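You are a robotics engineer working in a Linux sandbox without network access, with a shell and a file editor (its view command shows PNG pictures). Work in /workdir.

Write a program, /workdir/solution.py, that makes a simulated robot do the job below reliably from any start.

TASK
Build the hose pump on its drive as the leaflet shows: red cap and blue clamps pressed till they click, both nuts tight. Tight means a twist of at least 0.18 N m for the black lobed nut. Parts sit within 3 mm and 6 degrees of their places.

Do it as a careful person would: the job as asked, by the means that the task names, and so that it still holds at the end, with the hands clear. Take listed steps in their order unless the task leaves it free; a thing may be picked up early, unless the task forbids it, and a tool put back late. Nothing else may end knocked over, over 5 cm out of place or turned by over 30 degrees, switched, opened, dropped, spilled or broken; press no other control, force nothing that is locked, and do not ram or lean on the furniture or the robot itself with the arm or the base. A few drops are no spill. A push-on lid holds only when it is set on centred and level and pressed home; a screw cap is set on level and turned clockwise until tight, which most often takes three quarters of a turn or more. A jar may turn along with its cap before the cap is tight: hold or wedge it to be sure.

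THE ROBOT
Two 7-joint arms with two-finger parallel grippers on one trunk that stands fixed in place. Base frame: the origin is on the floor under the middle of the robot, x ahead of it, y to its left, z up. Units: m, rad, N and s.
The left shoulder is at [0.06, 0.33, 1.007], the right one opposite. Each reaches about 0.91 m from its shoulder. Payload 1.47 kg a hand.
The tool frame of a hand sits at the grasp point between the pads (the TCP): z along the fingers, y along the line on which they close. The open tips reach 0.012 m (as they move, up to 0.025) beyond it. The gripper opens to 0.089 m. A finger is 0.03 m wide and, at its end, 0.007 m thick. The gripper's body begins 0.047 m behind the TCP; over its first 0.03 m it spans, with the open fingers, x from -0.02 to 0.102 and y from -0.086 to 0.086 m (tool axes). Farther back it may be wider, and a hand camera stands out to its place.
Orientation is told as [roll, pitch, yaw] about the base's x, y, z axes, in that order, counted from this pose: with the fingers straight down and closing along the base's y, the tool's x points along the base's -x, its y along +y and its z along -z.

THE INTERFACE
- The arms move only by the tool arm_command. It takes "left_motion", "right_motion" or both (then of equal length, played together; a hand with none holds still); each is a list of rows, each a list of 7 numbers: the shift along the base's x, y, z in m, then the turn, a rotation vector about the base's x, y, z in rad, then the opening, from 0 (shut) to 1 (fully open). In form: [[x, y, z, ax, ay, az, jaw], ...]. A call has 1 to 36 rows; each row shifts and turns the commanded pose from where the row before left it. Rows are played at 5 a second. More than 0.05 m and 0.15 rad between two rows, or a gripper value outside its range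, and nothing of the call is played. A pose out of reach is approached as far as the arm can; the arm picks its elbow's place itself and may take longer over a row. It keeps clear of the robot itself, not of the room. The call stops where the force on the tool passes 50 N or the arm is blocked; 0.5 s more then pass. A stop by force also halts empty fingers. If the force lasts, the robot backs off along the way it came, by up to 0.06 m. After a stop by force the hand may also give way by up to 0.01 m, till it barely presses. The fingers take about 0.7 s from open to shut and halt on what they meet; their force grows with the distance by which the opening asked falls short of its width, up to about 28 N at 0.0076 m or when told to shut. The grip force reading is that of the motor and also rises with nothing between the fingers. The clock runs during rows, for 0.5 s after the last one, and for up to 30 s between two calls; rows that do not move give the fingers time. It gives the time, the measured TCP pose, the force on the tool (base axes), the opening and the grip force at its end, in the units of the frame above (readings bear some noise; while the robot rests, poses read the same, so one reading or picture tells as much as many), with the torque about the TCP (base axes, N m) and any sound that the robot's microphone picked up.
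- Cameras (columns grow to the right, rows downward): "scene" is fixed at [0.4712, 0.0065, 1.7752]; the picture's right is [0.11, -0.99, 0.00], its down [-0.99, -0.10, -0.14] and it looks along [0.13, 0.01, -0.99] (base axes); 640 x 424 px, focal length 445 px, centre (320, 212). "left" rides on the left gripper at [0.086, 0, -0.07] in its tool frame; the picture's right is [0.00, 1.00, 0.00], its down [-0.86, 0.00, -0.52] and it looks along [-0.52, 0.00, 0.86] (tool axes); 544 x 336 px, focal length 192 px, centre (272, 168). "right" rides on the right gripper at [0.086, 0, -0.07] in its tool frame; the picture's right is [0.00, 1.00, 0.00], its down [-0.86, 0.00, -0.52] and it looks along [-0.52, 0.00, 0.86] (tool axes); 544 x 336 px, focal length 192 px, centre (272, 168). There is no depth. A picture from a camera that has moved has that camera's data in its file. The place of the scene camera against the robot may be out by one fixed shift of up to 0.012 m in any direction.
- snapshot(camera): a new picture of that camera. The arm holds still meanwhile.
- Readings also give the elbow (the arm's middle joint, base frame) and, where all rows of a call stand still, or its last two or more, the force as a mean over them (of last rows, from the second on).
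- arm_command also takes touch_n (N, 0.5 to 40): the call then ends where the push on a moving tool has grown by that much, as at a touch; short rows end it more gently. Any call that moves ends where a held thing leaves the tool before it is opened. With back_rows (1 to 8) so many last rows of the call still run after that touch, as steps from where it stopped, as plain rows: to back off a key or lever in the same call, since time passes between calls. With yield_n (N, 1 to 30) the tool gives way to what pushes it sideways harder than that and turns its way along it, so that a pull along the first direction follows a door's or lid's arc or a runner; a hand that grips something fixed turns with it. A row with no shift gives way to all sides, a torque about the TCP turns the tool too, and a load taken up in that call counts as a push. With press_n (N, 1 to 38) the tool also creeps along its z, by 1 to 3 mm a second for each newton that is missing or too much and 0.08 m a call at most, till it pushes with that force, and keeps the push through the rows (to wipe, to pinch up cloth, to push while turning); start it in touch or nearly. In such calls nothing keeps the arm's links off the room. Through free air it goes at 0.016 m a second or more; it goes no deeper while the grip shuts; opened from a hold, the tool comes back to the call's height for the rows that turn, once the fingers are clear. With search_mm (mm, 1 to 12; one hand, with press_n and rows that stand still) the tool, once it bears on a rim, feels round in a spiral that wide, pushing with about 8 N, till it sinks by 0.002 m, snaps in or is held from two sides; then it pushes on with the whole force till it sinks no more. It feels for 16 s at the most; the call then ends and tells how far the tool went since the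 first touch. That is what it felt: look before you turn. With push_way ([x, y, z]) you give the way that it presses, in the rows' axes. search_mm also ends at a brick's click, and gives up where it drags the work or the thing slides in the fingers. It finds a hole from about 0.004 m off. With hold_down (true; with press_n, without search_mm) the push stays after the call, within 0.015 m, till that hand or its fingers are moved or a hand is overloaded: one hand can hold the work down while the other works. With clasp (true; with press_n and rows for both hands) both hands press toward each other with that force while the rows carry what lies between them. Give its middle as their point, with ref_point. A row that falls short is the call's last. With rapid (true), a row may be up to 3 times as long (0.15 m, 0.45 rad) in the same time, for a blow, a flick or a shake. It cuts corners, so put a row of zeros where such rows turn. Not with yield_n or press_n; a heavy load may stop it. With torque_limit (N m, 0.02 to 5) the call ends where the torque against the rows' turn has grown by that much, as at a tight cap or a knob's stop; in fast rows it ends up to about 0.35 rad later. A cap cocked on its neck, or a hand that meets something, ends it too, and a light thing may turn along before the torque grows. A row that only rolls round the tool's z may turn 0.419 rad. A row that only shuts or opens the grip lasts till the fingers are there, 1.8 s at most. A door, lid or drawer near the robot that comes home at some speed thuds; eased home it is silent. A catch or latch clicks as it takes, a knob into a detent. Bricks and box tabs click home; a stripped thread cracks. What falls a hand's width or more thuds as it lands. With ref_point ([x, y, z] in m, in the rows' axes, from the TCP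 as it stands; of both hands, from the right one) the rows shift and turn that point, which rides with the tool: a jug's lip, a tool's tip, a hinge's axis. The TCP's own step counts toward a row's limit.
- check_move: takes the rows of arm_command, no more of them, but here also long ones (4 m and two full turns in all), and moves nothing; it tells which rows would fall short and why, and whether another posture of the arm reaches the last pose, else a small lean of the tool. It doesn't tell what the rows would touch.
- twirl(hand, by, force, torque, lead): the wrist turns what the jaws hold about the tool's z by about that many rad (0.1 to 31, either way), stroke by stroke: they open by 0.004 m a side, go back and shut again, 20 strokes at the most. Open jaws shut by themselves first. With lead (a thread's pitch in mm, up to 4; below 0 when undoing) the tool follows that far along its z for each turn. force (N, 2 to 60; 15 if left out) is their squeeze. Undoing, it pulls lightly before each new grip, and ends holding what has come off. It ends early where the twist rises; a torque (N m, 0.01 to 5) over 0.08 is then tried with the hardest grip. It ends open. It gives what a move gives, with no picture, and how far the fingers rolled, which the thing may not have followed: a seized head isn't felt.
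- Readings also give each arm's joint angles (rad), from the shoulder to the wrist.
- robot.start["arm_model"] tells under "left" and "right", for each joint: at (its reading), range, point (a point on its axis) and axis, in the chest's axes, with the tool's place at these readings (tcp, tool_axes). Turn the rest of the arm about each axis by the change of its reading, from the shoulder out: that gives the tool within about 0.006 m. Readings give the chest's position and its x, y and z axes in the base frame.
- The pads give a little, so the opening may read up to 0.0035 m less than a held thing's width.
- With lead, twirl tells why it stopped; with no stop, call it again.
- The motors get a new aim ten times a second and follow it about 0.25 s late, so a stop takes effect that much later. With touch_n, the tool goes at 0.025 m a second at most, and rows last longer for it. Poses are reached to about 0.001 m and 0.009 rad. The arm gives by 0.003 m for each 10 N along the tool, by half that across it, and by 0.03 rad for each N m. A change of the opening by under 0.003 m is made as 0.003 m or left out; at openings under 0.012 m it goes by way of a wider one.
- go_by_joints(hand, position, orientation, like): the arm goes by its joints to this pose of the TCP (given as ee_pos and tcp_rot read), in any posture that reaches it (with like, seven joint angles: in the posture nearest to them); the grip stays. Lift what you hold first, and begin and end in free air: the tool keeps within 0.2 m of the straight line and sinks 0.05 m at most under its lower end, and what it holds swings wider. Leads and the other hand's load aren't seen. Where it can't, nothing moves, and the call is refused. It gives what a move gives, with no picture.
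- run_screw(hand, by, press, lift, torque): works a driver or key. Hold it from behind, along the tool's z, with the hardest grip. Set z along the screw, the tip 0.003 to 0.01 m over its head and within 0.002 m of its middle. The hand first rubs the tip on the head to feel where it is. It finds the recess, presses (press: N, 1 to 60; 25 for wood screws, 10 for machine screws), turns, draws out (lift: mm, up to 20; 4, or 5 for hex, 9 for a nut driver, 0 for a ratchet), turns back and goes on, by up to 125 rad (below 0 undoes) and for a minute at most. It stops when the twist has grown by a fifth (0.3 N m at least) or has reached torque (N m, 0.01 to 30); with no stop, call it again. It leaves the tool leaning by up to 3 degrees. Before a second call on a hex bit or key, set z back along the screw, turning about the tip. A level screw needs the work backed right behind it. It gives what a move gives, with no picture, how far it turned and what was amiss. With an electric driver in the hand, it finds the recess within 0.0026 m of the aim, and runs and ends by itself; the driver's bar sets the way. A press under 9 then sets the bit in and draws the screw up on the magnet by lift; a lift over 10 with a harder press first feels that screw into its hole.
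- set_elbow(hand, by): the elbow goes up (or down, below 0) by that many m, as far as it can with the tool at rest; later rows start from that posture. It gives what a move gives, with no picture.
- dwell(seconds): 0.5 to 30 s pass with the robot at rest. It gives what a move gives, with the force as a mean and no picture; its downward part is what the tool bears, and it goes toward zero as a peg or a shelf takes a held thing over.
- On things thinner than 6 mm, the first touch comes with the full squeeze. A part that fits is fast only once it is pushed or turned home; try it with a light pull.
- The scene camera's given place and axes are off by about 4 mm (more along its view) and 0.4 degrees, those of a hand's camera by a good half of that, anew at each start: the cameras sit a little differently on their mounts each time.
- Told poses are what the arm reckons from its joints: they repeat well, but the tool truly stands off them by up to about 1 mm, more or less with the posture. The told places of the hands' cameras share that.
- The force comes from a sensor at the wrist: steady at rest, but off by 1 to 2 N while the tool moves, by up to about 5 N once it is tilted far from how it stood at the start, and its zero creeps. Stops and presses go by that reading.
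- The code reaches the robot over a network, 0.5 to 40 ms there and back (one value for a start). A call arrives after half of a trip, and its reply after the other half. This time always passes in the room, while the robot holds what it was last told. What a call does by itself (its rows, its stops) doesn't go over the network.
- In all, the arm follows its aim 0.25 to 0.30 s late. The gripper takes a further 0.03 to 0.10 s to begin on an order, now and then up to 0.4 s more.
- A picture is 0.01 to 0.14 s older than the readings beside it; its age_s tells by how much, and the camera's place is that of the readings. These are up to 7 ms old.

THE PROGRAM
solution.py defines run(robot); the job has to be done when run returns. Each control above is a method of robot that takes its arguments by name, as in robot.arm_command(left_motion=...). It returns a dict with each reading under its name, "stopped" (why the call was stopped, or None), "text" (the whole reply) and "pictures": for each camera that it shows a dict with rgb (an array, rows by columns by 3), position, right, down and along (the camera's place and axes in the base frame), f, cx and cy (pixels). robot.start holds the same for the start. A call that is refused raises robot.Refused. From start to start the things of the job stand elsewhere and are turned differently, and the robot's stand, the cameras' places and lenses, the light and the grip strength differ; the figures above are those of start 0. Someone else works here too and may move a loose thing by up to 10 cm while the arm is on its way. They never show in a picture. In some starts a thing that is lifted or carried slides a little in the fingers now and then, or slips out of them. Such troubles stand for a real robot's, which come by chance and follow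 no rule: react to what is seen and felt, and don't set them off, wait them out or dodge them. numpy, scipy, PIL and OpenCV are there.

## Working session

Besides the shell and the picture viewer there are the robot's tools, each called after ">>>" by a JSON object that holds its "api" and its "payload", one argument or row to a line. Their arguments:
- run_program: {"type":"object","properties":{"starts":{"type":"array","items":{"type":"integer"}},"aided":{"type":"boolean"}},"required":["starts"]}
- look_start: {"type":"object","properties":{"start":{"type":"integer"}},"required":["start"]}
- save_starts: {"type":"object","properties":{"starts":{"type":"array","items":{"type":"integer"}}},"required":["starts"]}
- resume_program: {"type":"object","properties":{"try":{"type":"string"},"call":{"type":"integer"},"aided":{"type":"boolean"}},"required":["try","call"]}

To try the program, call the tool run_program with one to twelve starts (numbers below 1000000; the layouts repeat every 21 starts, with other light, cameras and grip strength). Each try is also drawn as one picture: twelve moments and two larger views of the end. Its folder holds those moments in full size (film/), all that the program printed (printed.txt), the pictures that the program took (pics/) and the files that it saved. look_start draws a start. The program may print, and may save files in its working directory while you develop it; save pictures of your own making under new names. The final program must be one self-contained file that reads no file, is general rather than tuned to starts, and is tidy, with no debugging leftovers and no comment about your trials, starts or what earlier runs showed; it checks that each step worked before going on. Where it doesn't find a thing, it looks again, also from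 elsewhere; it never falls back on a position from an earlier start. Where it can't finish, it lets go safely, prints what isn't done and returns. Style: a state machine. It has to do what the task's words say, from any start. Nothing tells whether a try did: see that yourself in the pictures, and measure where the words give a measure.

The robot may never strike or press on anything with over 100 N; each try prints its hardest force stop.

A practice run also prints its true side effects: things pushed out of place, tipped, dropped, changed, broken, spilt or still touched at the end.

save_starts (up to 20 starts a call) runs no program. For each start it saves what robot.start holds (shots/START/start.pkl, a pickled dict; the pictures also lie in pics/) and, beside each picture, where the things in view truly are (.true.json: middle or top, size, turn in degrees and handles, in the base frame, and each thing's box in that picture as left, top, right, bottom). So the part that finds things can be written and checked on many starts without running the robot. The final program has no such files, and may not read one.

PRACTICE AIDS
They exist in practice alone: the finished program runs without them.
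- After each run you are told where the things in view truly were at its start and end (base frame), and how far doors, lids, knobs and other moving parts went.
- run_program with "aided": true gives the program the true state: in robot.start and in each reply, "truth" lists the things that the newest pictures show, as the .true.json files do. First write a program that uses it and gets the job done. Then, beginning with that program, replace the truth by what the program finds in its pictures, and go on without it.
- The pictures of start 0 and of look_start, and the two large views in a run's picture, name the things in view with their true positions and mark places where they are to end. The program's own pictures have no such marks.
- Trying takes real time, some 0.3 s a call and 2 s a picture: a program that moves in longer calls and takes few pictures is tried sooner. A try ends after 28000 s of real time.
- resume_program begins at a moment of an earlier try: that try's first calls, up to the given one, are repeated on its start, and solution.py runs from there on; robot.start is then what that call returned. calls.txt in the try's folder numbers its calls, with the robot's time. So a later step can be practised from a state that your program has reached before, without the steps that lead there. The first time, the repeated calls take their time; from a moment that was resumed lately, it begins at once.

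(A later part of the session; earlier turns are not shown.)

```bash
cd /workdir; ls; ls src tmp old; wc -l src/*.py; cat tmp/build.py; cat tmp/dev_tail.py
```

```text
old
pics
runs
shots
solution.py
src
start0
tmp
old:
src0
src1

src:
a_head.py
b_shapes.py
c_models.py
d_fit.py
e_find.py
f_arm.py
g_plan.py
h_job.py

tmp:
ba.py
ba1.pkl
ba2.pkl
ba2.py
base.py
build.py
colours.py
crops.py
dev_tail.py
dims.py
e1.py
e2.py
e3.py
e4.py
e5.py
ed.py
kin.py
lib.py
log.sh
mount8False.pkl
mount8True.pkl
o1.txt
o2.txt
ortho.py
p_cap.png
p_clamp.png
p_cover.png
p_nut.png
p_plate.png
p_roller.png
p_rotor.png
p_track.png
q.py
rec.py
sheet.py
sheet0.png
sheet1.png
sheet2.png
sheet3.png
show.py
t1.py
t2.py
t3.py
t4.py
t5.py
t7.py
t8.py
t9.py
tints.pkl
v.png
v1.png
v2.png
v3.png
v4.png
x1.py
x2.py
x3.py
   86 src/a_head.py
  105 src/b_shapes.py
  120 src/c_models.py
  154 src/d_fit.py
  125 src/e_find.py
  230 src/f_arm.py
  273 src/g_plan.py
  371 src/h_job.py
 1464 total
import sys, glob, pickle, base64, zlib, re, argparse
ap=argparse.ArgumentParser(); ap.add_argument('--final',action='store_true'); ap.add_argument('--resume',nargs=2); ap.add_argument('--stop',default='False'); ap.add_argument('--verbose',action='store_true'); ap.add_argument('--extra'); ap.add_argument('--out',default='/workdir/solution.py')
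a=ap.parse_args()
src=''.join(open(f).read() for f in sorted(glob.glob('/workdir/src/[a-z]_*.py')))
if not a.final:
    job=src[src.index('class Job'):]
    names=set(re.findall(r'self\.(\w+)\b(?!\()',job))&set(re.findall(r'    def (\w+)\(self\)',job))-{'step','seat'}
    head=f"\nSTATE_NAMES={sorted(names)}\nVERBOSE={a.verbose}\nSTOP=lambda job,name: {a.stop}\n"
    if a.resume:
        d=glob.glob(f'/workdir/runs/{int(a.resume[0]):03d}_*')[0]; n,name,b=pickle.load(open(d+'/check.pkl','rb'))[int(a.resume[1])]
        head+=f"RESUME_CALL={n}\nRESUME_STATE={name!r}\nRESUME={base64.b64encode(zlib.compress(b))!r}\n"; print('try',d.split('/')[-1],'call',n,name)
    else: head+="RESUME_CALL=0\nRESUME=None\n"
    src+=head+open('/workdir/tmp/dev_tail.py').read().replace('\nEXTRA\n','\n'+(open(a.extra).read() if a.extra else '')+'\n')
compile(src,'solution.py','exec'); open(a.out,'w').write(src); print(len(src.split('\n')),'lines')

# ================================================================ development tail
import re, pickle, io, base64, sys, time, traceback, zlib
np.set_printoptions(precision=2, suppress=True, linewidth=200)
G = globals()
KINDS = {k.name: k for k in (DRIVE, LEAFLET, BENCH) + PARTS}
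class Rob:
    def __init__(s, robot, n=0):
        s.r, s.n, s.start, s.Refused, s.t, s.truth, s.job = robot, n, robot.start, robot.Refused, 0, robot.start.get('truth'), None
    def __getattr__(s, name):
        f = getattr(s.r, name)
        def call(**kw):
            s.n += 1
            r = f(**kw)
            s.t = r.get('time', s.t)
            if r.get('truth'): s.truth = r['truth']
            opts = {k: v for k, v in kw.items() if not k.endswith('_motion')}
            hand = 'right' if 'right_motion' in kw or kw.get('hand') == 'right' else 'left'
            if name == 'snapshot':
                for c, p in r['pictures'].items(): p['call'] = s.n
            extra = [l for l in r['text'].split('\n') if l and not any(l.startswith(k) for k in ('left_', 'right_', 'time', 'chest', 'left joints', 'right joints'))]
            if name != 'snapshot' and (VERBOSE or opts or r['stopped']):
                rows = kw.get(hand + '_motion')
                print(f"   [{s.n}] {s.t:.0f}s {hand[0]} {name if rows is None else len(rows)} {opts if name!='go_by_joints' else ''} p={np.array(r[hand+'_ee_pos'])*1000} F={np.array(r[hand+'_contact_force'])} Tz={r[hand+'_ft_torque'][2]:.2f} w={r[hand+'_width']*1000:.1f}", re.sub(r'stopped in row (\d+) \(\w+ hand\): the force on the tool changed.*', r'TOUCH \1', ' | '.join(extra))[:420])
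            return r
        return call
class Pk(pickle.Pickler):
    def persistent_id(s, o):
        if isinstance(o, Kind): return ('kind', o.name)
        if isinstance(o, Step): return ('step', STEPS.index(o))
        if isinstance(o, Rob): return ('robot',)
        if isinstance(o, Prism): return ('prism', [l / MM for l in o.loops], o.z0 / MM, o.z1 / MM)
        if isinstance(o, type) and G.get(o.__name__) is o and o.__module__ == Pose.__module__: return ('class', o.__name__)
    def reducer_override(s, o):
        if isinstance(o, View):
            return (dict, ([('is_view', 1), ('call', o.picture.get('call')), ('cam', {k: v for k, v in o.picture.items() if k != 'rgb'}), ('told', o.told), ('mount', o.mount), ('screens', o.screens)],))
        return NotImplemented
class Un(pickle.Unpickler):
    def persistent_load(s, p):
        if p[0] == 'prism': return Prism(p[1][0], p[2], p[3], [h[::-1] for h in p[1][1:]])
        return {'kind': lambda: KINDS[p[1]], 'step': lambda: STEPS[p[1]], 'robot': lambda: s.robot, 'class': lambda: G[p[1]]}[p[0]]()
def dumps(o):
    b = io.BytesIO(); Pk(b).dump(o); return b.getvalue()
def loads(b, robot=None):
    u = Un(io.BytesIO(b)); u.robot = robot; return u.load()
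def show(p): return f"({p.t[0]*1000:.1f} {p.t[1]*1000:.1f} {p.t[2]*1000:.1f} y{p.yaw/DEG:.1f})"
def delta(a, b): return f"[{(b.t-a.t)*1000} {a.turn_to(b)/DEG}]"
RECORD = []
_look = Arm.look
def look(self):
    v = _look(self); job = self.robot.job
    RECORD.append(dumps(dict(view=v, arm=self.name, tool=self.pose, width=self.width, load=self.load and (self.load.kind, self.load.held), state=job.dev_state, step=job.step, things=job.bench.things(), thing=job.plan and job.plan.thing)))
    return v
Arm.look = look
STATES = [n for n in STATE_NAMES]
def wrap_state(name):
    f = getattr(Job, name)
    def g(self, *a):
        rob = self.robot; rob.job = self; self.dev_state = name
        CHECK.append((rob.n, name, dumps(self)))
        p = self.plan
        info = f"{p.thing.kind.name} {show(p.thing.pose)} {p.grip.arm.name} tilt {p.grip.tilt/DEG:.0f} twist {p.grip.arm.twist(p.grip.tool)/DEG:.0f} -> {'seat' if p.seat is not None else show(p.goal)}" if p and name == 'approach' else ''
        if name not in ('choose',): print(f"#{len(CHECK)-1} call {rob.n} t={rob.t:.0f} {name} {info}", flush=True)
        if STOP(self, name): raise SystemExit
        return f(self, *a)
    g.__name__ = name
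    setattr(Job, name, g)
CHECK = []
for _n in STATES: wrap_state(_n)
EXTRA
def run(robot):
    rob = Rob(robot, RESUME_CALL); t0 = time.time()
    try:
        if RESUME:
            job = loads(zlib.decompress(base64.b64decode(RESUME)), rob); job.left.note(robot.start) if 'left_ee_pos' in robot.start else None
            rob.job = job
            job.run(getattr(job, RESUME_STATE))
        else:
            Job(rob).run()
    except SystemExit:
        pass
    except Exception:
        traceback.print_exc(file=sys.stdout)
    print('calls', rob.n, 'sim', rob.t, 'real', round(time.time() - t0))
    pickle.dump(CHECK, open('check.pkl', 'wb')); pickle.dump(RECORD, open('record.pkl', 'wb'))
```

```bash
cd /workdir; cat src/a_head.py src/b_shapes.py src/c_models.py
```

```text
import math
from contextlib import suppress
from functools import cached_property, lru_cache
from itertools import islice, product

import cv2
import numpy as np
from scipy.spatial import cKDTree
from scipy.spatial.transform import Rotation

MM = 1e-3
DEG = math.pi / 180
QUARTER, HALF, FULL = math.pi / 2, math.pi, 2 * math.pi
BENCH_Z = 0.74
X, Y, UP = np.eye(3)


# ---------------------------------------------------------------- poses

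def wrap(angle, period=FULL):
    return (angle + period / 2) % period - period / 2


def turn(vector):
    return Rotation.from_rotvec(vector).as_matrix()


def length(vector):
    return np.linalg.norm(vector, axis=-1)


def unit(vector):
    return vector / (length(vector)[..., None] + 1e-12)


def bearing(vector):
    return math.atan2(vector[1], vector[0])


def heading(angle):
    return np.array([math.cos(angle), math.sin(angle), 0.0])


def at_height(xy, z):
    return np.concatenate([xy, np.broadcast_to(z, np.shape(xy)[:-1])[..., None]], -1)


class Pose:
    """A rigid frame: rotation R and origin t."""

    def __init__(self, R=np.eye(3), t=(0, 0, 0)):
        self.R = np.array(R, float)
        self.t = np.array(t, float)

    @staticmethod
    def level(x, y, z, yaw=0.0):
        return Pose(turn(UP * yaw), (x, y, z))

    def __matmul__(self, other):
        return Pose(self.R @ other.R, self.R @ other.t + self.t)

    def __call__(self, points):
        return np.asarray(points) @ self.R.T + self.t

    def inverse(self):
        return Pose(self.R.T, -self.R.T @ self.t)

    def shifted(self, shift):
        return Pose(self.R, self.t + shift)

    def turned(self, vector, about=None):
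        rotation, about = turn(vector), self.t if about is None else about
        return Pose(rotation @ self.R, about + rotation @ (self.t - about))

    def turn_to(self, other):
        return Rotation.from_matrix(other.R @ self.R.T).as_rotvec()

    @property
    def yaw(self):
        return bearing(self.R[:, 0])

    @property
    def lean(self):
        return math.acos(np.clip(self.R[2, 2], -1, 1))


# ---------------------------------------------------------------- shapes (outlines in mm)

def arc(x, y, radius, first, last, count):
    angles = np.radians(np.linspace(first, last, count))
    return np.stack([x + radius * np.cos(angles), y + radius * np.sin(angles)], 1)


def circle(radius, x=0.0, y=0.0):
    return arc(x, y, radius, 0, 360, 49)[:-1]


def box(width, depth, x=0.0, y=0.0):
    return np.array([[-1, -1], [1, -1], [1, 1], [-1, 1]]) * [width / 2, depth / 2] + [x, y]


def mirrored(half):
    return np.vstack([half, np.array(half)[::-1] * [-1, 1]])


def along_outline(loop, spacing):
    """Evenly spaced points on a closed outline, and its direction at each."""
    sides = np.roll(loop, -1, 0) - loop
    lengths = length(sides)
    ends = np.cumsum(lengths)
    count = max(12, round(ends[-1] / spacing))
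    at = (np.arange(count) + 0.5) * ends[-1] / count
    side = np.searchsorted(ends, at)
    ways = sides[side] / lengths[side, None]
    return loop[side] + ways * (at - ends[side] + lengths[side])[:, None], ways


def outward(ways):
    return ways[..., ::-1] * [1, -1]


class Prism:
    """An anticlockwise outline, with holes, drawn out from z0 to z1."""
    CELL = 0.25 * MM
    SKIN = 0.4 * MM

    def __init__(self, outline, z0, z1, holes=(), foot=True):
        self.loops = [np.array(outline, float) * MM] + [np.array(hole, float)[::-1] * MM for hole in holes]
        self.z0, self.z1, self.foot = z0 * MM, z1 * MM, foot
        self.low = np.append(self.loops[0].min(0), self.z0)
        self.high = np.append(self.loops[0].max(0), self.z1)

    @cached_property
    def core(self):
        """Raster of the section, less a skin so that grazing rays pass."""
        width, height = np.ceil((self.high - self.low)[:2] / self.CELL).astype(int) + 1
        raster = np.zeros((height, width), np.uint8)
        cv2.fillPoly(raster, [np.round((loop - self.low[:2]) / self.CELL).astype(np.int32) for loop in self.loops], 1)
        return cv2.erode(raster, np.ones((5, 5), np.uint8), borderValue=0) > 0

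    @cached_property
    def marrow(self):
        """Some hundred points within the prism, close under its top."""
        step = max(1, round(math.sqrt(self.core.sum() / 150)))
        cells = np.argwhere(self.core[step // 2::step, step // 2::step])[:, ::-1] * step + step // 2
        return at_height(self.low[:2] + cells * self.CELL, self.z1 - self.SKIN)

    @cached_property
    def hull(self):
        """Points spread over the prism's walls and top."""
        spacing = max(5 * MM, (self.high - self.low).max() / 20)
        xy = along_outline(self.loops[0], spacing)[0]
        heights = np.linspace(self.z0, self.z1, 2 + int((self.z1 - self.z0) / (1.5 * spacing)))
        return np.vstack([at_height(xy, z) for z in heights] + [self.marrow[::4]])

    def blocks(self, points, eye):
        """Which of the lines from the points to the eye pass through the prism."""
        way = eye - points
        way = np.where(np.abs(way) < 1e-9, 1e-9, way)
        a, b = (self.low + self.SKIN - points) / way, (self.high - self.SKIN - points) / way
        enter = np.maximum(np.minimum(a, b).max(1), 0)
        leave = np.minimum(np.maximum(a, b).min(1), 1)
        hit = enter < leave
        if hit.any():
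            steps = enter[hit, None] + (leave - enter)[hit, None] * np.linspace(0, 1, 20)
            xy = points[hit, None, :2] + steps[..., None] * way[hit, None, :2]
            cell = np.round((xy - self.low[:2]) / self.CELL).astype(int)
            hit[hit] = self.core[cell[..., 1], cell[..., 0]].any(1)
        return hit

    def edges(self, eye, pixel):
        """Points, directions and weights of the edges that face the eye, a few pixels apart."""
        near, far = (self.z1, self.z0) if 2 * eye[2] > self.z0 + self.z1 else (self.z0, self.z1)
        height, spacing = self.z1 - self.z0, 2.5 * pixel
        for loop in self.loops:
            xy, ways = along_outline(loop, spacing)
            wall = (unit(eye - at_height(xy, near))[:, :2] * outward(ways)).sum(1) * height / pixel
            thin = (wall > 0) & (wall < 3)
            yield (at_height(xy, np.where(thin, (near + far) / 2, near)), at_height(ways, 0.0),
                   np.where(thin & (wall > 1), 0.25, 1.0))
            if self.foot:
                yield at_height(xy[wall >= 3], far), at_height(ways[wall >= 3], 0.0), np.full((wall >= 3).sum(), 0.4)
            sides = unit(np.roll(loop, -1, 0) - loop)
            seen = ((eye[:2] - loop) * outward(sides)).sum(1) > 0
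            sharp = (sides * np.roll(sides, 1, 0)).sum(1) < 0.7
            for corner in loop[(seen != np.roll(seen, 1)) | (sharp & seen)]:
                count = int(height * length(unit(eye - at_height(corner, near))[:2]) / spacing)
                z = self.z0 + (np.arange(count) + 0.5) / max(count, 1) * height
                yield at_height(np.tile(corner, (count, 1)), z), np.tile(UP, (count, 1)), np.full(count, 0.7)


# ---------------------------------------------------------------- the things of the job (sizes in mm)

class Pinch:
    """Two opposite faces of a part: their distance, the line across them and the point between them."""

    def __init__(self, width, axis, centre, flat=True):
        self.width, self.axis, self.centre, self.flat = width * MM, np.array(axis), np.array(centre) * MM, flat


def all_round(width, step, first=0, z=0):
    return [Pinch(width, heading(angle * DEG), (0, 0, z), flat=False) for angle in np.arange(first, 180, step)]


class Kind:
    """A sort of thing.

    prisms: its solid, the main face first.
    tint: its range of each of a view's tints.
    period: the turn about its z after which it looks the same, 0 if it is round.
    pinches, tips: where it can be gripped, and how high over its underside the fingertips then stay.
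    up: which of its axes points up once it is built in.
    """

    def __init__(self, name, count, prisms, tint, period, pinches=(), tips=0, up=UP):
        self.name, self.count, self.prisms, self.period = name, count, prisms, period
        self.tint = np.array(tint, np.float32).T
        self.pinches, self.tips, self.up = pinches, tips * MM, up

    @cached_property
    def hull(self):
        return np.vstack([prism.hull for prism in self.prisms])

    @cached_property
    def middle(self):
        return (self.hull.min(0) + self.hull.max(0)) / 2

    @cached_property
    def radius(self):
        return length((self.hull - self.middle)[:, :2]).max()

    def resting(self, R, xy):
        """The pose in which it rests on the bench turned by R, with its middle over xy."""
        return Pose(R, at_height(xy - (R @ self.middle)[:2], BENCH_Z - (self.hull @ R[2]).min()))


ANY = (-9, 9)
BLACK = [(-9, -0.38), (-0.03, 0.06), (-0.09, 0.04)]
DECK = 58
STUDS = [(63.3, 0), (-63.3, 0)]
SOCKETS = [(30.1, -56.2), (-30.1, -56.2)]
PINS = arc(0, 0, 29.1, 45, 315, 4)

DRIVE = Kind("drive", 1,
             [Prism(box(159.4, 131.4, 0, -4), DECK - 5, DECK), Prism(box(154, 126, 0, -4), 0, DECK - 5, foot=False),
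              Prism(circle(11.1), DECK, DECK + 1.5, foot=False), Prism(box(7.8, 7.8), DECK + 1.5, 83.8, foot=False),
              Prism(circle(3.4), 83.8, 112.5, foot=False)]
             + [Prism(circle(2.8, *xy), DECK, 109.5, foot=False) for xy in STUDS]
             + [Prism(box(32.8, 20.7, *xy), DECK, DECK + 8.4, [box(25.2, 13.1, *xy)]) for xy in SOCKETS],
             [(-0.2, 9), (-0.03, 0.04), (-0.09, 0.02)], FULL, all_round(8, 90), tips=DECK + 6)
ROTOR = Kind("rotor", 1,
             [Prism(circle(36.1), 0, 5), Prism(circle(8.8), 5, 26.2, [box(8.6, 8.6)])]
             + [Prism(circle(2.6, *xy), 5, 33.2, foot=False) for xy in PINS],
             BLACK, QUARTER, all_round(18, 90), tips=9)
ROLLER = Kind("roller", 4, [Prism(circle(9.75), 0, 19.3, [circle(3.3)])],
              [ANY, (0.18, 0.7), (0.16, 9)], 0, all_round(19.7, 15, z=10), tips=5)
PLATE = Kind("plate", 1,
             [Prism(circle(35.8), 0, 4, [circle(3.6, *xy) for xy in PINS]), Prism(circle(11), 4, 16, [circle(3.7)])],
             [(-0.28, 9), (-0.03, 0.05), (-0.08, 0.035)], QUARTER, all_round(22, 45), tips=6.5)
CAP = Kind("cap", 1, [Prism(circle(8.3), 0, 13)], [ANY, (0.25, 9), (-0.05, 0.11)], 0, all_round(16.6, 15, z=7), tips=2.5)
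CLAMP = Kind("clamp", 2,
             [Prism(mirrored([(11.9, -16.3), (11.9, 16.3), (6, 16.3), (3.7, 11.3), (4.3, 5.2), (3.1, 2.3), (1, 1.3)]),
                    0.2, 11.8)],
             [ANY, (-9, -0.1), (-9, -0.25)], FULL,
             [Pinch(24, X, (0, 0, 6)), Pinch(33, Y, (0, 0, 6)), Pinch(12, UP, (0, 0, 6))], tips=14, up=Y)
TRACK = Kind("track", 1,
             [Prism(np.vstack([mirrored(np.vstack([[(43.3, -40), (55.2, -40)], arc(63.4, 0, 10.7, -140, 140, 28),
                                                   arc(0, 0, 55.1, 8, 88, 22)])), arc(0, 0, 43.3, 180, 0, 46)]),
                    0, 35.4, [circle(3.6, *xy) for xy in STUDS])],
             [(0, 9), (0, 0.1), (0.035, 0.16)], FULL,
             [Pinch(12, X, (49.2, -30, 0)), Pinch(12, X, (-49.2, -30, 0)), Pinch(14, Y, (0, 48, 0))], tips=20)
COVER = Kind("cover", 1,
             [Prism(mirrored(np.vstack([[(55.4, -39.7)], arc(63.3, 0, 11, -26, 45, 7), arc(0, 0, 55.1, 45, 88, 12)])),
                    0, 5, [circle(3.5, *xy) for xy in STUDS]),
              Prism(circle(17), 5, 28), Prism(box(70.4, 11.6, 0, -30.8), 5, 5.1)],
             [(-0.7, -0.12), (-0.18, -0.055), (-0.14, -0.01)], FULL, all_round(34.5, 15), tips=9)
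NUT = Kind("nut", 2,
           [Prism(arc(0, 0, 11.8 + 0.8 * np.cos(np.arange(72) * 30 * DEG), 0, 355, 72), 5.5, 16.3, [circle(2.6)]),
            Prism(circle(7), 0, 5.5)],
           BLACK, 60 * DEG, all_round(26, 15, z=11), tips=4)
LEAFLET = Kind("leaflet", 1, [Prism([(0, 0), (200, 0), (138, 283)], -210, 210)],
               [(-0.15, 9), (0, 0.25), (-0.05, 0.15)], FULL, up=Y)
BENCH = Kind("bench", 1, [], [(-0.6, 0.35), (-0.06, 0.06), (-0.06, 0.06)], 0)
PARTS = (COVER, TRACK, ROTOR, PLATE, CLAMP, ROLLER, CAP, NUT)
Y_UP = Pose(turn(X * QUARTER))


class Thing:
    """One thing of some kind at a pose, how well it was seen, and the grips that failed on it there."""

    def __init__(self, kind, pose, score=1.0):
        self.kind, self.pose, self.score = kind, pose, score
        self.failed = []

    @property
    def middle(self):
        return self.pose(self.kind.middle)

    @property
    def hull(self):
        return self.pose(self.kind.hull)

    @property
    def solid(self):
        return self.kind.prisms, self.pose

    @property
    def upright(self):
        return self.pose.R[2] @ self.kind.up > 0.9
```

```bash
cd /workdir; cat src/d_fit.py src/e_find.py
```

```text
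# ---------------------------------------------------------------- fitting shapes to pictures

def lookup(image, uv):
    """Bilinear reading of an image at (rows, columns, 2) places."""
    return cv2.remap(image, uv.astype(np.float32), None, cv2.INTER_LINEAR, borderMode=cv2.BORDER_REPLICATE)


class View:
    """A picture, the place of its camera, and the solids that ride along and hide things in it."""

    def __init__(self, picture, told, mount=Pose(), screens=()):
        self.picture, self.rgb = picture, np.asarray(picture["rgb"])
        self.f = picture["f"]
        self.centre = np.array([picture["cx"], picture["cy"]]) - 0.5
        self.told, self.mount, self.screens = told, mount, list(screens)

    @property
    def pose(self):
        return self.told @ self.mount

    @cached_property
    def slopes(self):
        image = cv2.GaussianBlur(self.rgb.astype(np.float32), (0, 0), 0.6)
        return cv2.Scharr(image, -1, 1, 0) / 32, cv2.Scharr(image, -1, 0, 1) / 32

    @cached_property
    def grain(self):
        return max(0.8, float(np.median(length(self.slopes[0]))))

    @cached_property
    def tints(self):
        """Lightness, red over green, and green over blue of each pixel, against the bench."""
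        patch = at_height(Chart((0.55, -0.4), (0.8, 0.6), 0.01).xy.reshape(-1, 2), BENCH_Z)
        uv = self.project(patch[self.shows(patch)])
        bench = np.median(lookup(self.rgb, uv[None])[0] if len(uv) > 30 else self.rgb.reshape(-1, 3), 0)
        ratios = np.log((cv2.GaussianBlur(self.rgb.astype(np.float32), (0, 0), 0.6) + 8) / (bench + 8))
        return (ratios @ np.array([[1 / 3, 1 / 3, 1 / 3], [1, -1, 0], [0, 1, -1]]).T).astype(np.float32)

    def likeness(self, kind, uv):
        """From 0 to 1, how much these places have the kind's colour."""
        tints, (low, high) = lookup(self.tints, uv), kind.tint
        beyond = np.maximum(np.maximum(low - tints, tints - high), 0) / np.float32([0.08, 0.03, 0.03])
        return np.exp(-0.5 * (beyond ** 2).sum(-1))

    def project(self, points):
        local = self.pose.inverse()(points)
        return self.centre + self.f * local[..., :2] / np.maximum(local[..., 2:], 1e-3)

    def pixel(self, point):
        """The size of a pixel at this point of the room."""
        return max(self.pose.inverse()(point)[2], 0.04) / self.f

    def inside(self, uv, margin=3):
        height, width = self.rgb.shape[:2]
        return (uv > margin).all(-1) & (uv < (width - 1 - margin, height - 1 - margin)).all(-1)

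    def shows(self, points, solids=()):
        """Which points lie in the picture and behind none of the solids."""
        shown, eye = self.inside(self.project(points)), self.pose.t
        for prisms, pose in [*solids, *self.screens]:
            back = pose.inverse()
            for prism in prisms:
                shown &= ~prism.blocks(back(points), back(eye))
        return shown

    def colour(self, thing, others=()):
        """How much of the thing's colour is seen where it should be, and what share of it is in view."""
        points = thing.pose(thing.kind.prisms[0].marrow)
        shown = self.shows(points, others)
        if not shown.any():
            return 0.0, 0.0
        return float(self.likeness(thing.kind, self.project(points[shown])[None]).mean()), float(shown.mean())

    def contrast(self, uv, normals, offsets):
        """The picture's slope across and along an edge, at these offsets from it in pixels."""
        spots = uv[:, None] + normals[:, None] * offsets[:, None]
        tangents = outward(normals)[:, None]
        slope_u, slope_v = (sum(lookup(s, spots + k * tangents) for k in (-1, 0, 1)) / 3 for s in self.slopes)
        return (length(slope_u * normals[:, None, :1] + slope_v * normals[:, None, 1:]),
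                length(slope_u * tangents[..., :1] + slope_v * tangents[..., 1:]))


class Edges:
    """The edges of a solid that a view should show, as points in the solid's own frame."""

    def __init__(self, view, prisms, pose, others=()):
        self.view = view
        eye = pose.inverse()(view.pose.t)
        found = [edge for prism in prisms for edge in prism.edges(eye, view.pixel(pose((prism.low + prism.high) / 2)))]
        points, ways, weights = (np.concatenate(column) for column in zip(*found))
        shown = view.shows(pose(points), [(prisms, pose), *others])
        self.points, self.ways, self.weights = points[shown], ways[shown], weights[shown]

    def match(self, pose, spread):
        """The points in the room, their normals in the picture, the offsets to its edges, and their worth."""
        view, world = self.view, pose(self.points)
        uv = view.project(world)
        normals = outward(unit(view.project(pose(self.points + 0.5 * MM * self.ways)) - uv))
        offsets = np.arange(-math.ceil(4 * spread) - 1, math.ceil(4 * spread) + 2) * 0.5
        across, along = view.contrast(uv, normals, offsets)
        before, here, after = across[:, :-2], across[:, 1:-1], across[:, 2:]
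        clear = np.maximum(here - along[:, 1:-1] - view.grain, 0)
        worth = clear / (clear + 4 * view.grain) * (here >= before) * (here > after)
        best = np.argmax(worth * np.exp(-0.5 * (offsets[1:-1] / spread) ** 2), 1)
        before, here, after, worth = (a[np.arange(len(best)), best] for a in (before, here, after, worth))
        vertex = 0.25 * (before - after) / np.minimum(before - 2 * here + after, -1e-6)
        offset = offsets[1:-1][best] + np.clip(vertex, -0.25, 0.25)
        return world, normals, offset, self.weights * worth * np.exp(-0.5 * (offset / spread) ** 2)

    def equations(self, pose, spread):
        """How each offset changes with a shift and turn of the solid and of the camera; offsets; worth."""
        world, normals, offset, worth = self.match(pose, spread)
        camera = self.view.pose
        local = camera.inverse()(world)
        rate = at_height(normals, -(normals * local[:, :2]).sum(1) / local[:, 2]) * self.view.f / local[:, 2:]
        pull = rate @ camera.R.T
        return np.hstack([pull, np.cross(world - pose.t, pull), -rate, -np.cross(local, rate)]), offset, worth


def slack(x, y, z, roll, pitch, yaw):
    """How far a guess may be out, from mm and degrees."""
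    return np.array([x * MM, y * MM, z * MM, roll * DEG, pitch * DEG, yaw * DEG]) + 1e-7


FIXED = slack(0, 0, 0, 0, 0, 0)


def fit(views, prisms, guess, free, others=(), spreads=(3, 2, 1.5, 1, 1), axes=np.eye(3), mount_free=FIXED):
    """The pose near the guess at which the solid's edges agree best with the views, and the share that agree.

    With mount_free, the views' common camera mount is corrected along with it.
    """
    frame = np.eye(12)
    frame[:3, :3] = frame[3:6, 3:6] = axes
    stiffness = np.diag(np.concatenate([free, mount_free]) ** -2)
    pose, mount, moved, support = guess, views[0].mount, np.zeros(12), 0.0
    for index, spread in enumerate(spreads):
        if index % 3 == 0:
            edges = [found for found in (Edges(view, prisms, pose, others) for view in views) if len(found.points)]
            if not edges:
                break
        rates, offsets, worth = (np.concatenate(column) for column in zip(*(e.equations(pose, spread) for e in edges)))
        support = worth.sum() / (sum(found.weights.sum() for found in edges) + 2)
        rates, worth = rates @ frame, worth * 2 / spread ** 2
        step = np.linalg.solve(rates.T @ (rates * worth[:, None]) + stiffness,
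                               rates.T @ (worth * offsets) - stiffness @ moved)
        moved += step
        pose = guess.shifted(axes @ moved[:3]).turned(axes @ moved[3:6])
        if mount_free is not FIXED:
            for view in views:
                view.mount = mount @ Pose(turn(moved[9:]), moved[6:9])
    return pose, support


# ---------------------------------------------------------------- finding things on the bench

SEEN = 0.38
WORK_LOW, WORK_HIGH = np.array([0.3, -0.6]), np.array([1.0, 0.8])


class Chart:
    """A square grid over a part of the bench; columns run along x and rows along y."""

    def __init__(self, low, high, cell):
        self.low, self.cell = np.array(low), cell
        self.xy = np.stack(np.meshgrid(*(np.arange(a, b, cell) for a, b in zip(low, high))), -1)

    def read(self, image, xy):
        return lookup(image, ((xy - self.low) / self.cell)[None])[0]

    def edge_field(self, view, z):
        """Where the grid at this height lies in the view, and the doubled direction of the edges there."""
        uv = view.project(at_height(self.xy, z))
        image = cv2.GaussianBlur(lookup(view.rgb.astype(np.float32), uv), (0, 0), 0.8)
        gx, gy = cv2.Scharr(image, -1, 1, 0) / 32, cv2.Scharr(image, -1, 0, 1) / 32
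        scale = view.inside(uv) / ((gx * gx + gy * gy).sum(2) + (3 * view.grain) ** 2)
        return uv, np.float32((gx * gx - gy * gy).sum(2) * scale), np.float32((2 * gx * gy).sum(2) * scale)

    def mean_over(self, image, xy, weights):
        """For each cell, the weighted mean of the image over these offsets from it."""
        cells = np.round(xy / self.cell).astype(int)
        half = np.abs(cells).max()
        kernel = np.zeros((2 * half + 1,) * 2, np.float32)
        np.add.at(kernel, (cells[:, 1] + half, cells[:, 0] + half), weights / len(cells))
        return cv2.filter2D(image, -1, kernel, borderType=cv2.BORDER_CONSTANT)


def peaks(view, chart, kind, height, outline, ways, inner, yaws, count):
    """Level poses at which an outline shows at this height, with the kind's colour inside; the likeliest first."""
    uv, straight, slanted = chart.edge_field(view, BENCH_Z + height)
    colour = np.float32(view.likeness(kind, uv) * view.inside(uv))
    best, best_yaw = np.zeros_like(colour), np.zeros_like(colour)
    for yaw in yaws:
        spin = turn(UP * yaw)[:2, :2].T
        doubled = 2 * (np.arctan2(ways[:, 1], ways[:, 0]) + yaw + QUARTER)
        edges = (chart.mean_over(straight, outline @ spin, np.cos(doubled))
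                 + chart.mean_over(slanted, outline @ spin, np.sin(doubled)))
        score = edges * chart.mean_over(colour, inner @ spin, 1.0)
        best_yaw[score > best] = yaw
        best = np.maximum(best, score)
    for _ in range(count):
        peak = np.unravel_index(best.argmax(), best.shape)
        if best[peak] < 0.12:
            return
        yield Pose.level(*chart.xy[peak], BENCH_Z, best_yaw[peak])
        cv2.circle(best, peak[::-1], round(min(1.2 * length(outline).max(), 30 * MM) / chart.cell), 0, -1)


def best_fit(view, kind, guesses, hiders=lambda pose: ()):
    """The thing on the bench, from whichever guess leads to the best agreement of its edges."""
    free = slack(5, 5, 0, 0, 0, 10)
    tries = [fit([view], kind.prisms, guess, free, hiders(guess), (2, 1.5, 1)) for guess in guesses]
    best = max(tries, key=lambda tried: tried[1])[0]
    return Thing(kind, *fit([view], kind.prisms, best, free, hiders(best), (1.5, 1, 1)))


def lines_across(view, kind, span, near, far, count):
    """Straight edges of this length that run across the robot's front with the kind's colour behind them."""
    line = np.stack([np.zeros(100), np.linspace(-span / 2, span / 2, 100)], 1)
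    return peaks(view, Chart((near, -0.5), (far, 0.8), 3 * MM), kind, 0.0, line, np.tile(Y[:2], (100, 1)),
                 line + (0.012, 0), np.arange(-30 * DEG, 30 * DEG, 0.008 / span), count)


def find_front(view):
    """A pose on the bench's front edge, with its x pointing into the bench."""
    return next(lines_across(view, BENCH, 0.9, 0.25, 0.7, 1), None)


def find_leaflet(view):
    """The leaflet, by its foot line and then by its whole outline."""
    guesses = [line @ Pose(t=Y * aside * MM) @ Y_UP
               for line in lines_across(view, LEAFLET, 0.42, 0.65, 1.15, 50) for aside in range(-24, 25, 8)]
    return best_fit(view, LEAFLET, guesses) if guesses else None


def rated(view, thing, others):
    """The thing, with its score lowered where its colour, or the bench round it, is not seen."""
    colour, share = view.colour(thing, others)
    round_it = at_height(thing.middle[:2] + circle(thing.kind.radius + 7 * MM), BENCH_Z)
    round_it = round_it[view.shows(round_it, [thing.solid, *others])]
    setting = view.likeness(BENCH, view.project(round_it)[None]).mean() if len(round_it) else 0
    thing.score *= colour * min(1, 3 * share) * min(1, 1.3 * setting)
    return thing


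def guesses_at(kind, spot):
    """The poses that a thing found at this spot may have."""
    yaws = [0, HALF] if kind.period == FULL else np.arange(0, kind.period + 1e-6, 10 * DEG)
    return [spot.turned(UP * yaw) for yaw in yaws]


def find_things(view, kind, low, high, known, riders=()):
    """The things of one kind that the view shows between two corners of the bench, the surest first.

    riders: solids that stand on such a thing, in its own frame.
    """
    def hiders(pose):
        return [thing.solid for thing in known] + [(prisms, pose @ place) for prisms, place in riders]

    face = kind.prisms[0]
    loops = [loop for prism in kind.prisms if abs(prism.z1 - face.z1) < 10 * MM for loop in prism.loops]
    outlines = [along_outline(loop, 2 * MM) for loop in loops if np.ptp(loop, axis=0).max() > 10 * MM]
    outline, ways = (np.vstack(column) for column in zip(*outlines))
    chart = Chart(low, high, 3 * MM if kind.radius > 30 * MM else 2 * MM)
    steps = math.ceil(FULL * length(outline).max() / (2.5 * chart.cell)) if kind.period == FULL else 1
    spots = peaks(view, chart, kind, face.z1, outline, ways, face.marrow[:, :2],
                  np.arange(steps) * FULL / steps, 3 * kind.count + 3)
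    things = [best_fit(view, kind, guesses_at(kind, spot), hiders) for spot in spots]
    things = [rated(view, thing, hiders(thing.pose)) for thing in things]
    found = []
    for thing in sorted(things, key=lambda thing: -thing.score):
        points = thing.pose(face.marrow)
        behind = points + 0.1 * unit(points - view.pose.t)
        taken = [other.solid for other in (*known, *found) if other.kind is kind]
        if thing.score > SEEN and view.shows(behind, taken).sum() > 0.7 * view.shows(behind).sum():
            found.append(thing)
    return found
```

```bash
cd /workdir; cat src/f_arm.py
```

```text
# ---------------------------------------------------------------- the arms

class Setback(Exception):
    """Something did not go as planned."""


JAW = 0.089
TRAVEL_Z = 0.885
UPPER_ARM, FOREARM, WRIST_OFFSET, HAND_LENGTH = 0.2977, 0.3512, 0.076, 0.2468
MAX_STRETCH = 0.641
MAX_TWIST = 2.7
PARK_AZIMUTH = 70 * DEG
PARK_JOINTS = [-PARK_AZIMUTH, -0.26, 0, 2.19, 0, 1.21, 0]
HAND_CAMERA = Pose(Rotation.from_matrix(np.array([[0, 1, 0], [-0.856, 0, -0.517], [-0.517, 0, 0.856]]).T).as_matrix(),
                   (0.086, 0, -0.07))


def tip_reach(opening):
    """How far the fingertips stand out beyond the TCP; they swing on links."""
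    return (math.sqrt(55 ** 2 - (opening / MM / 2 - 9) ** 2) - 30) * MM


@lru_cache(maxsize=None)
def hand_blocks(opening_mm):
    """The hand as blocks (x, y and z ranges in the tool frame): fingers, linkage, palm, body, plug, camera."""
    gap, tip = opening_mm / 2, tip_reach(opening_mm * MM) / MM
    one_side = [((-15.5, 15.5), (gap, gap + 7), (tip - 42, tip)),
                ((-9, 9), (gap + 7, gap + 13), (tip - 42, tip - 14)),
                ((-19, 19), (gap, gap + 19), (-47, tip - 40)),
                ((-12, 12), (gap + 19, gap + 43), (-77, tip - 52))]
    blocks = [block for x, y, z in one_side for block in ((x, y, z), (x, (-y[1], -y[0]), z))]
    return np.array(blocks + [((-22, 22), (-53, 53), (-77, -45)), ((-38, 38), (-58, 58), (-290, -77)),
                              ((-64, -38), (-20, 20), (-130, -88)), ((22, 103), (-22, 22), (-105, -47))])


@lru_cache(maxsize=None)
def hand_screens(opening_mm):
    """The parts of the hand that its own camera sees."""
    return [Prism(box(x[1] - x[0] + 2, y[1] - y[0] + 2, x.mean(), y.mean()), z[0], z[1])
            for x, y, z in hand_blocks(opening_mm)[:-3]]


def tool_pose(position, facing, tilt=0.0):
    """The fingers down with the camera toward a bearing, then tilted so that the camera rises."""
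    x = math.cos(tilt) * heading(facing) + math.sin(tilt) * UP
    y = heading(facing - QUARTER)
    return Pose(np.array([x, y, np.cross(x, y)]).T, position)


def facing_of(tool):
    return bearing(tool.R[:, 1]) + QUARTER


def spun(tool, angle):
    return tool.turned(tool.R[:, 2] * angle)


def eased(count):
    """Shares of a move done after each row; the fastest row covers no more than one part in count."""
    speeds = np.array([0.3, 0.7, *[1.0] * max(count - 2, 0), 0.7, 0.3] if count > 1 else [0.6, 0.4])
    return np.cumsum(speeds) / speeds.sum()


class Arm:
    def __init__(self, robot, name):
        self.robot, self.name = robot, name
        self.side = 1 if name == "left" else -1
        self.shoulder = np.add(robot.start["chest position"], robot.start["arm_model"][name]["point"][0])
        self.mount, self.calibrated = Pose(), False
        self.opening, self.load, self.parked, self.clicked = JAW, None, False, False
        self.note(robot.start)

    # what the arm can reach

    def azimuth(self, tool):
        return bearing(tool.t - self.shoulder)

    def twist(self, tool):
        return wrap(facing_of(tool) - self.azimuth(tool))

    def posture(self, tool):
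        """With the elbow up: the distance from shoulder to wrist, the wrist's bend and roll, wrist and elbow."""
        axis = tool.R[:, 2]
        flange, elbow = tool.t - HAND_LENGTH * axis, self.shoulder
        for _ in range(2):
            side = unit(elbow - flange - axis * (axis @ (elbow - flange)))
            wrist = flange + WRIST_OFFSET * side
            span = length(wrist - self.shoulder)
            way = (wrist - self.shoulder) / span
            along = min((span ** 2 + UPPER_ARM ** 2 - FOREARM ** 2) / (2 * span), UPPER_ARM)
            elbow = self.shoulder + along * way + math.sqrt(UPPER_ARM ** 2 - along ** 2) * unit(UP - way * way[2])
        bend = math.atan2((elbow - wrist) @ side, (wrist - elbow) @ axis)
        return span, bend, math.atan2(side @ tool.R[:, 1], -side @ tool.R[:, 0]), wrist, elbow

    def reaches(self, tool, strain=0):
        """Whether the arm gets there; with a strain of 1 it may use up the margin that plans leave."""
        span, bend, roll, _, _ = self.posture(tool)
        return (span < MAX_STRETCH + strain * 4 * MM and bend > 0.45 - strain * 0.05
                and max(abs(roll), abs(self.twist(tool))) < MAX_TWIST + strain * 0.08)

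    def pulled_in(self, tool):
        for _ in range(4):
            tool = tool.shifted(-heading(self.azimuth(tool)) * max(0, self.posture(tool)[0] - MAX_STRETCH + 2 * MM))
        return tool

    def room(self, tool, opening, points):
        """The least distance from hand and forearm to these points."""
        if not len(points):
            return math.inf
        blocks = hand_blocks(round(opening / MM)) * MM
        local = tool.inverse()(points)
        local = local[(np.abs(local[:, :2]) < 0.13).all(1), None]
        gaps = length(np.maximum(np.maximum(blocks[:, :, 0] - local, local - blocks[:, :, 1]), 0))
        _, _, _, wrist, elbow = self.posture(tool)
        forearm = [point for point in np.linspace(wrist, elbow, 6) if point[2] < 0.98]
        return min([gaps.min(initial=0.03)] + [length(points - point).min() - 0.06 for point in forearm])

    @staticmethod
    def clears_bench(tool, opening):
        blocks = hand_blocks(round(opening / MM)) * MM
        lowest = tool.t[2] + (blocks * tool.R[2, :, None]).min(2).sum(1) - BENCH_Z
        return lowest[:2].min() > 0.5 * MM and lowest[2:].min() > 6 * MM

    # moving

    def note(self, reply):
        """Keeps the readings of a reply."""
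        def read(name):
            return reply[f"{self.name}_{name}"]
        self.pose = Pose(Rotation.from_euler("xyz", read("tcp_rot")).as_matrix() @ np.diag([-1, 1, -1]), read("ee_pos"))
        self.width, self.joints = read("width"), np.array(read("joint angles"))
        self.clicked |= any(sound in str(reply.get("heard")) for sound in ("snap", "click"))
        return reply

    def play(self, rows, **options):
        """Plays rows of shift and turn. Tells whether a stop that was asked for ended them."""
        self.parked = False
        rows = [[*map(float, row), float(self.opening / JAW)] for row in rows]
        for first in range(0, len(rows), 36):
            reply = self.note(self.robot.arm_command(**{f"{self.name}_motion": rows[first:first + 36]}, **options))
            if self.load and self.width < self.load.width - 5 * MM:
                self.load = None
                raise Setback("the part slipped out of the fingers")
            if reply["stopped"] and options:
                return True
            if reply["stopped"] or "out of reach" in reply["text"]:
                raise Setback(f"the {self.name} arm was stopped: {reply['stopped'] or 'out of reach'}")
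        return False

    def rows_between(self, start, goal, step):
        """Rows along a straight line, turning the way that keeps the wrist within its range."""
        swing = self.twist(goal) + self.azimuth(goal) - self.twist(start) - self.azimuth(start)
        rest = start.turn_to(goal.turned(-UP * swing))
        count = math.ceil(max(length(goal.t - start.t) / step, (abs(swing) + length(rest)) / 0.14))
        poses = [start] + [start.turned(rest * share).turned(UP * swing * share).shifted((goal.t - start.t) * share)
                           for share in eased(count)]
        return [np.append(b.t - a.t, a.turn_to(b)) for a, b in zip(poses, poses[1:])]

    def move(self, *goals, step=0.045, **options):
        rows, start = [], self.pose
        for goal in goals:
            if goal is goals[-1] or length(goal.t - start.t) > 5 * MM or length(start.turn_to(goal)) > 0.05:
                rows += self.rows_between(start, goal, step)
                start = goal
        return self.play(rows + [np.zeros(6)], **options)

    def spin(self, angle):
        """Rolls about the tool's own axis."""
        shares = np.diff(eased(math.ceil(abs(angle) / 0.4)), prepend=0)
        self.play([np.append(np.zeros(3), self.pose.R[:, 2] * angle * share) for share in shares] + [np.zeros(6)])

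    def lower(self, legs, touch):
        """Goes straight down in legs of (distance, step). Tells whether a touch ended it."""
        rows = []
        for distance, step in legs:
            count = math.ceil(distance / step)
            rows += [np.append(-UP * distance / count, np.zeros(3)) for _ in range(count)]
        return bool(rows) and self.play(rows, touch_n=touch)

    def overhead(self, tool):
        """The same pose at a height where the hand and its load pass over everything."""
        lowest = tool.t[2] - 0.03
        if self.load:
            lowest = min(lowest, self.load.in_hand(tool).hull[:, 2].min())
        return self.pulled_in(tool.shifted(UP * max(0, TRAVEL_Z - lowest)))

    def travel(self, goal):
        """Up, across with the fingers down, and down to the goal."""
        def ways_up(tool):
            raised = self.overhead(tool)
            return [raised, self.overhead(tool_pose(raised.t, facing_of(tool)))]
        self.move(*ways_up(self.pose), *ways_up(goal)[::-1], goal)

    def set_jaws(self, opening):
        self.opening = min(opening, JAW)
        self.play([np.zeros(6)] * 2)

    def release(self, extra):
        self.load = None
        self.set_jaws(self.width + extra)

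    def take_again(self, grip):
        self.load = grip
        self.set_jaws(0)

    def park(self):
        """Goes to the robot's side, out of the cameras' way, and takes the posture with the elbow up."""
        if self.parked:
            return
        azimuth = self.side * PARK_AZIMUTH
        goal = tool_pose(self.shoulder + 0.4 * heading(azimuth), azimuth)
        if self.pose.t[2] < 0.99:
            self.travel(goal)
        if np.abs(self.joints - PARK_JOINTS).max() > 0.35:
            self.note(self.robot.go_by_joints(hand=self.name, position=goal.t.tolist(),
                                              orientation=[0, 0, wrap(azimuth + HALF)], like=PARK_JOINTS))
        self.parked = True

    def look(self):
        picture = self.robot.snapshot(camera=self.name)["pictures"][self.name]
        screens = [(hand_screens(round(self.width / MM)), self.pose)]
        if self.load:
            screens.append(self.load.in_hand(self.pose).solid)
        return View(picture, self.pose @ HAND_CAMERA, self.mount, screens)

    def own_view(self, view):
        """The same picture in the tool's frame, to see what the fingers hold."""
        return View(view.picture, HAND_CAMERA, self.mount, [(view.screens[0][0], Pose())])
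```

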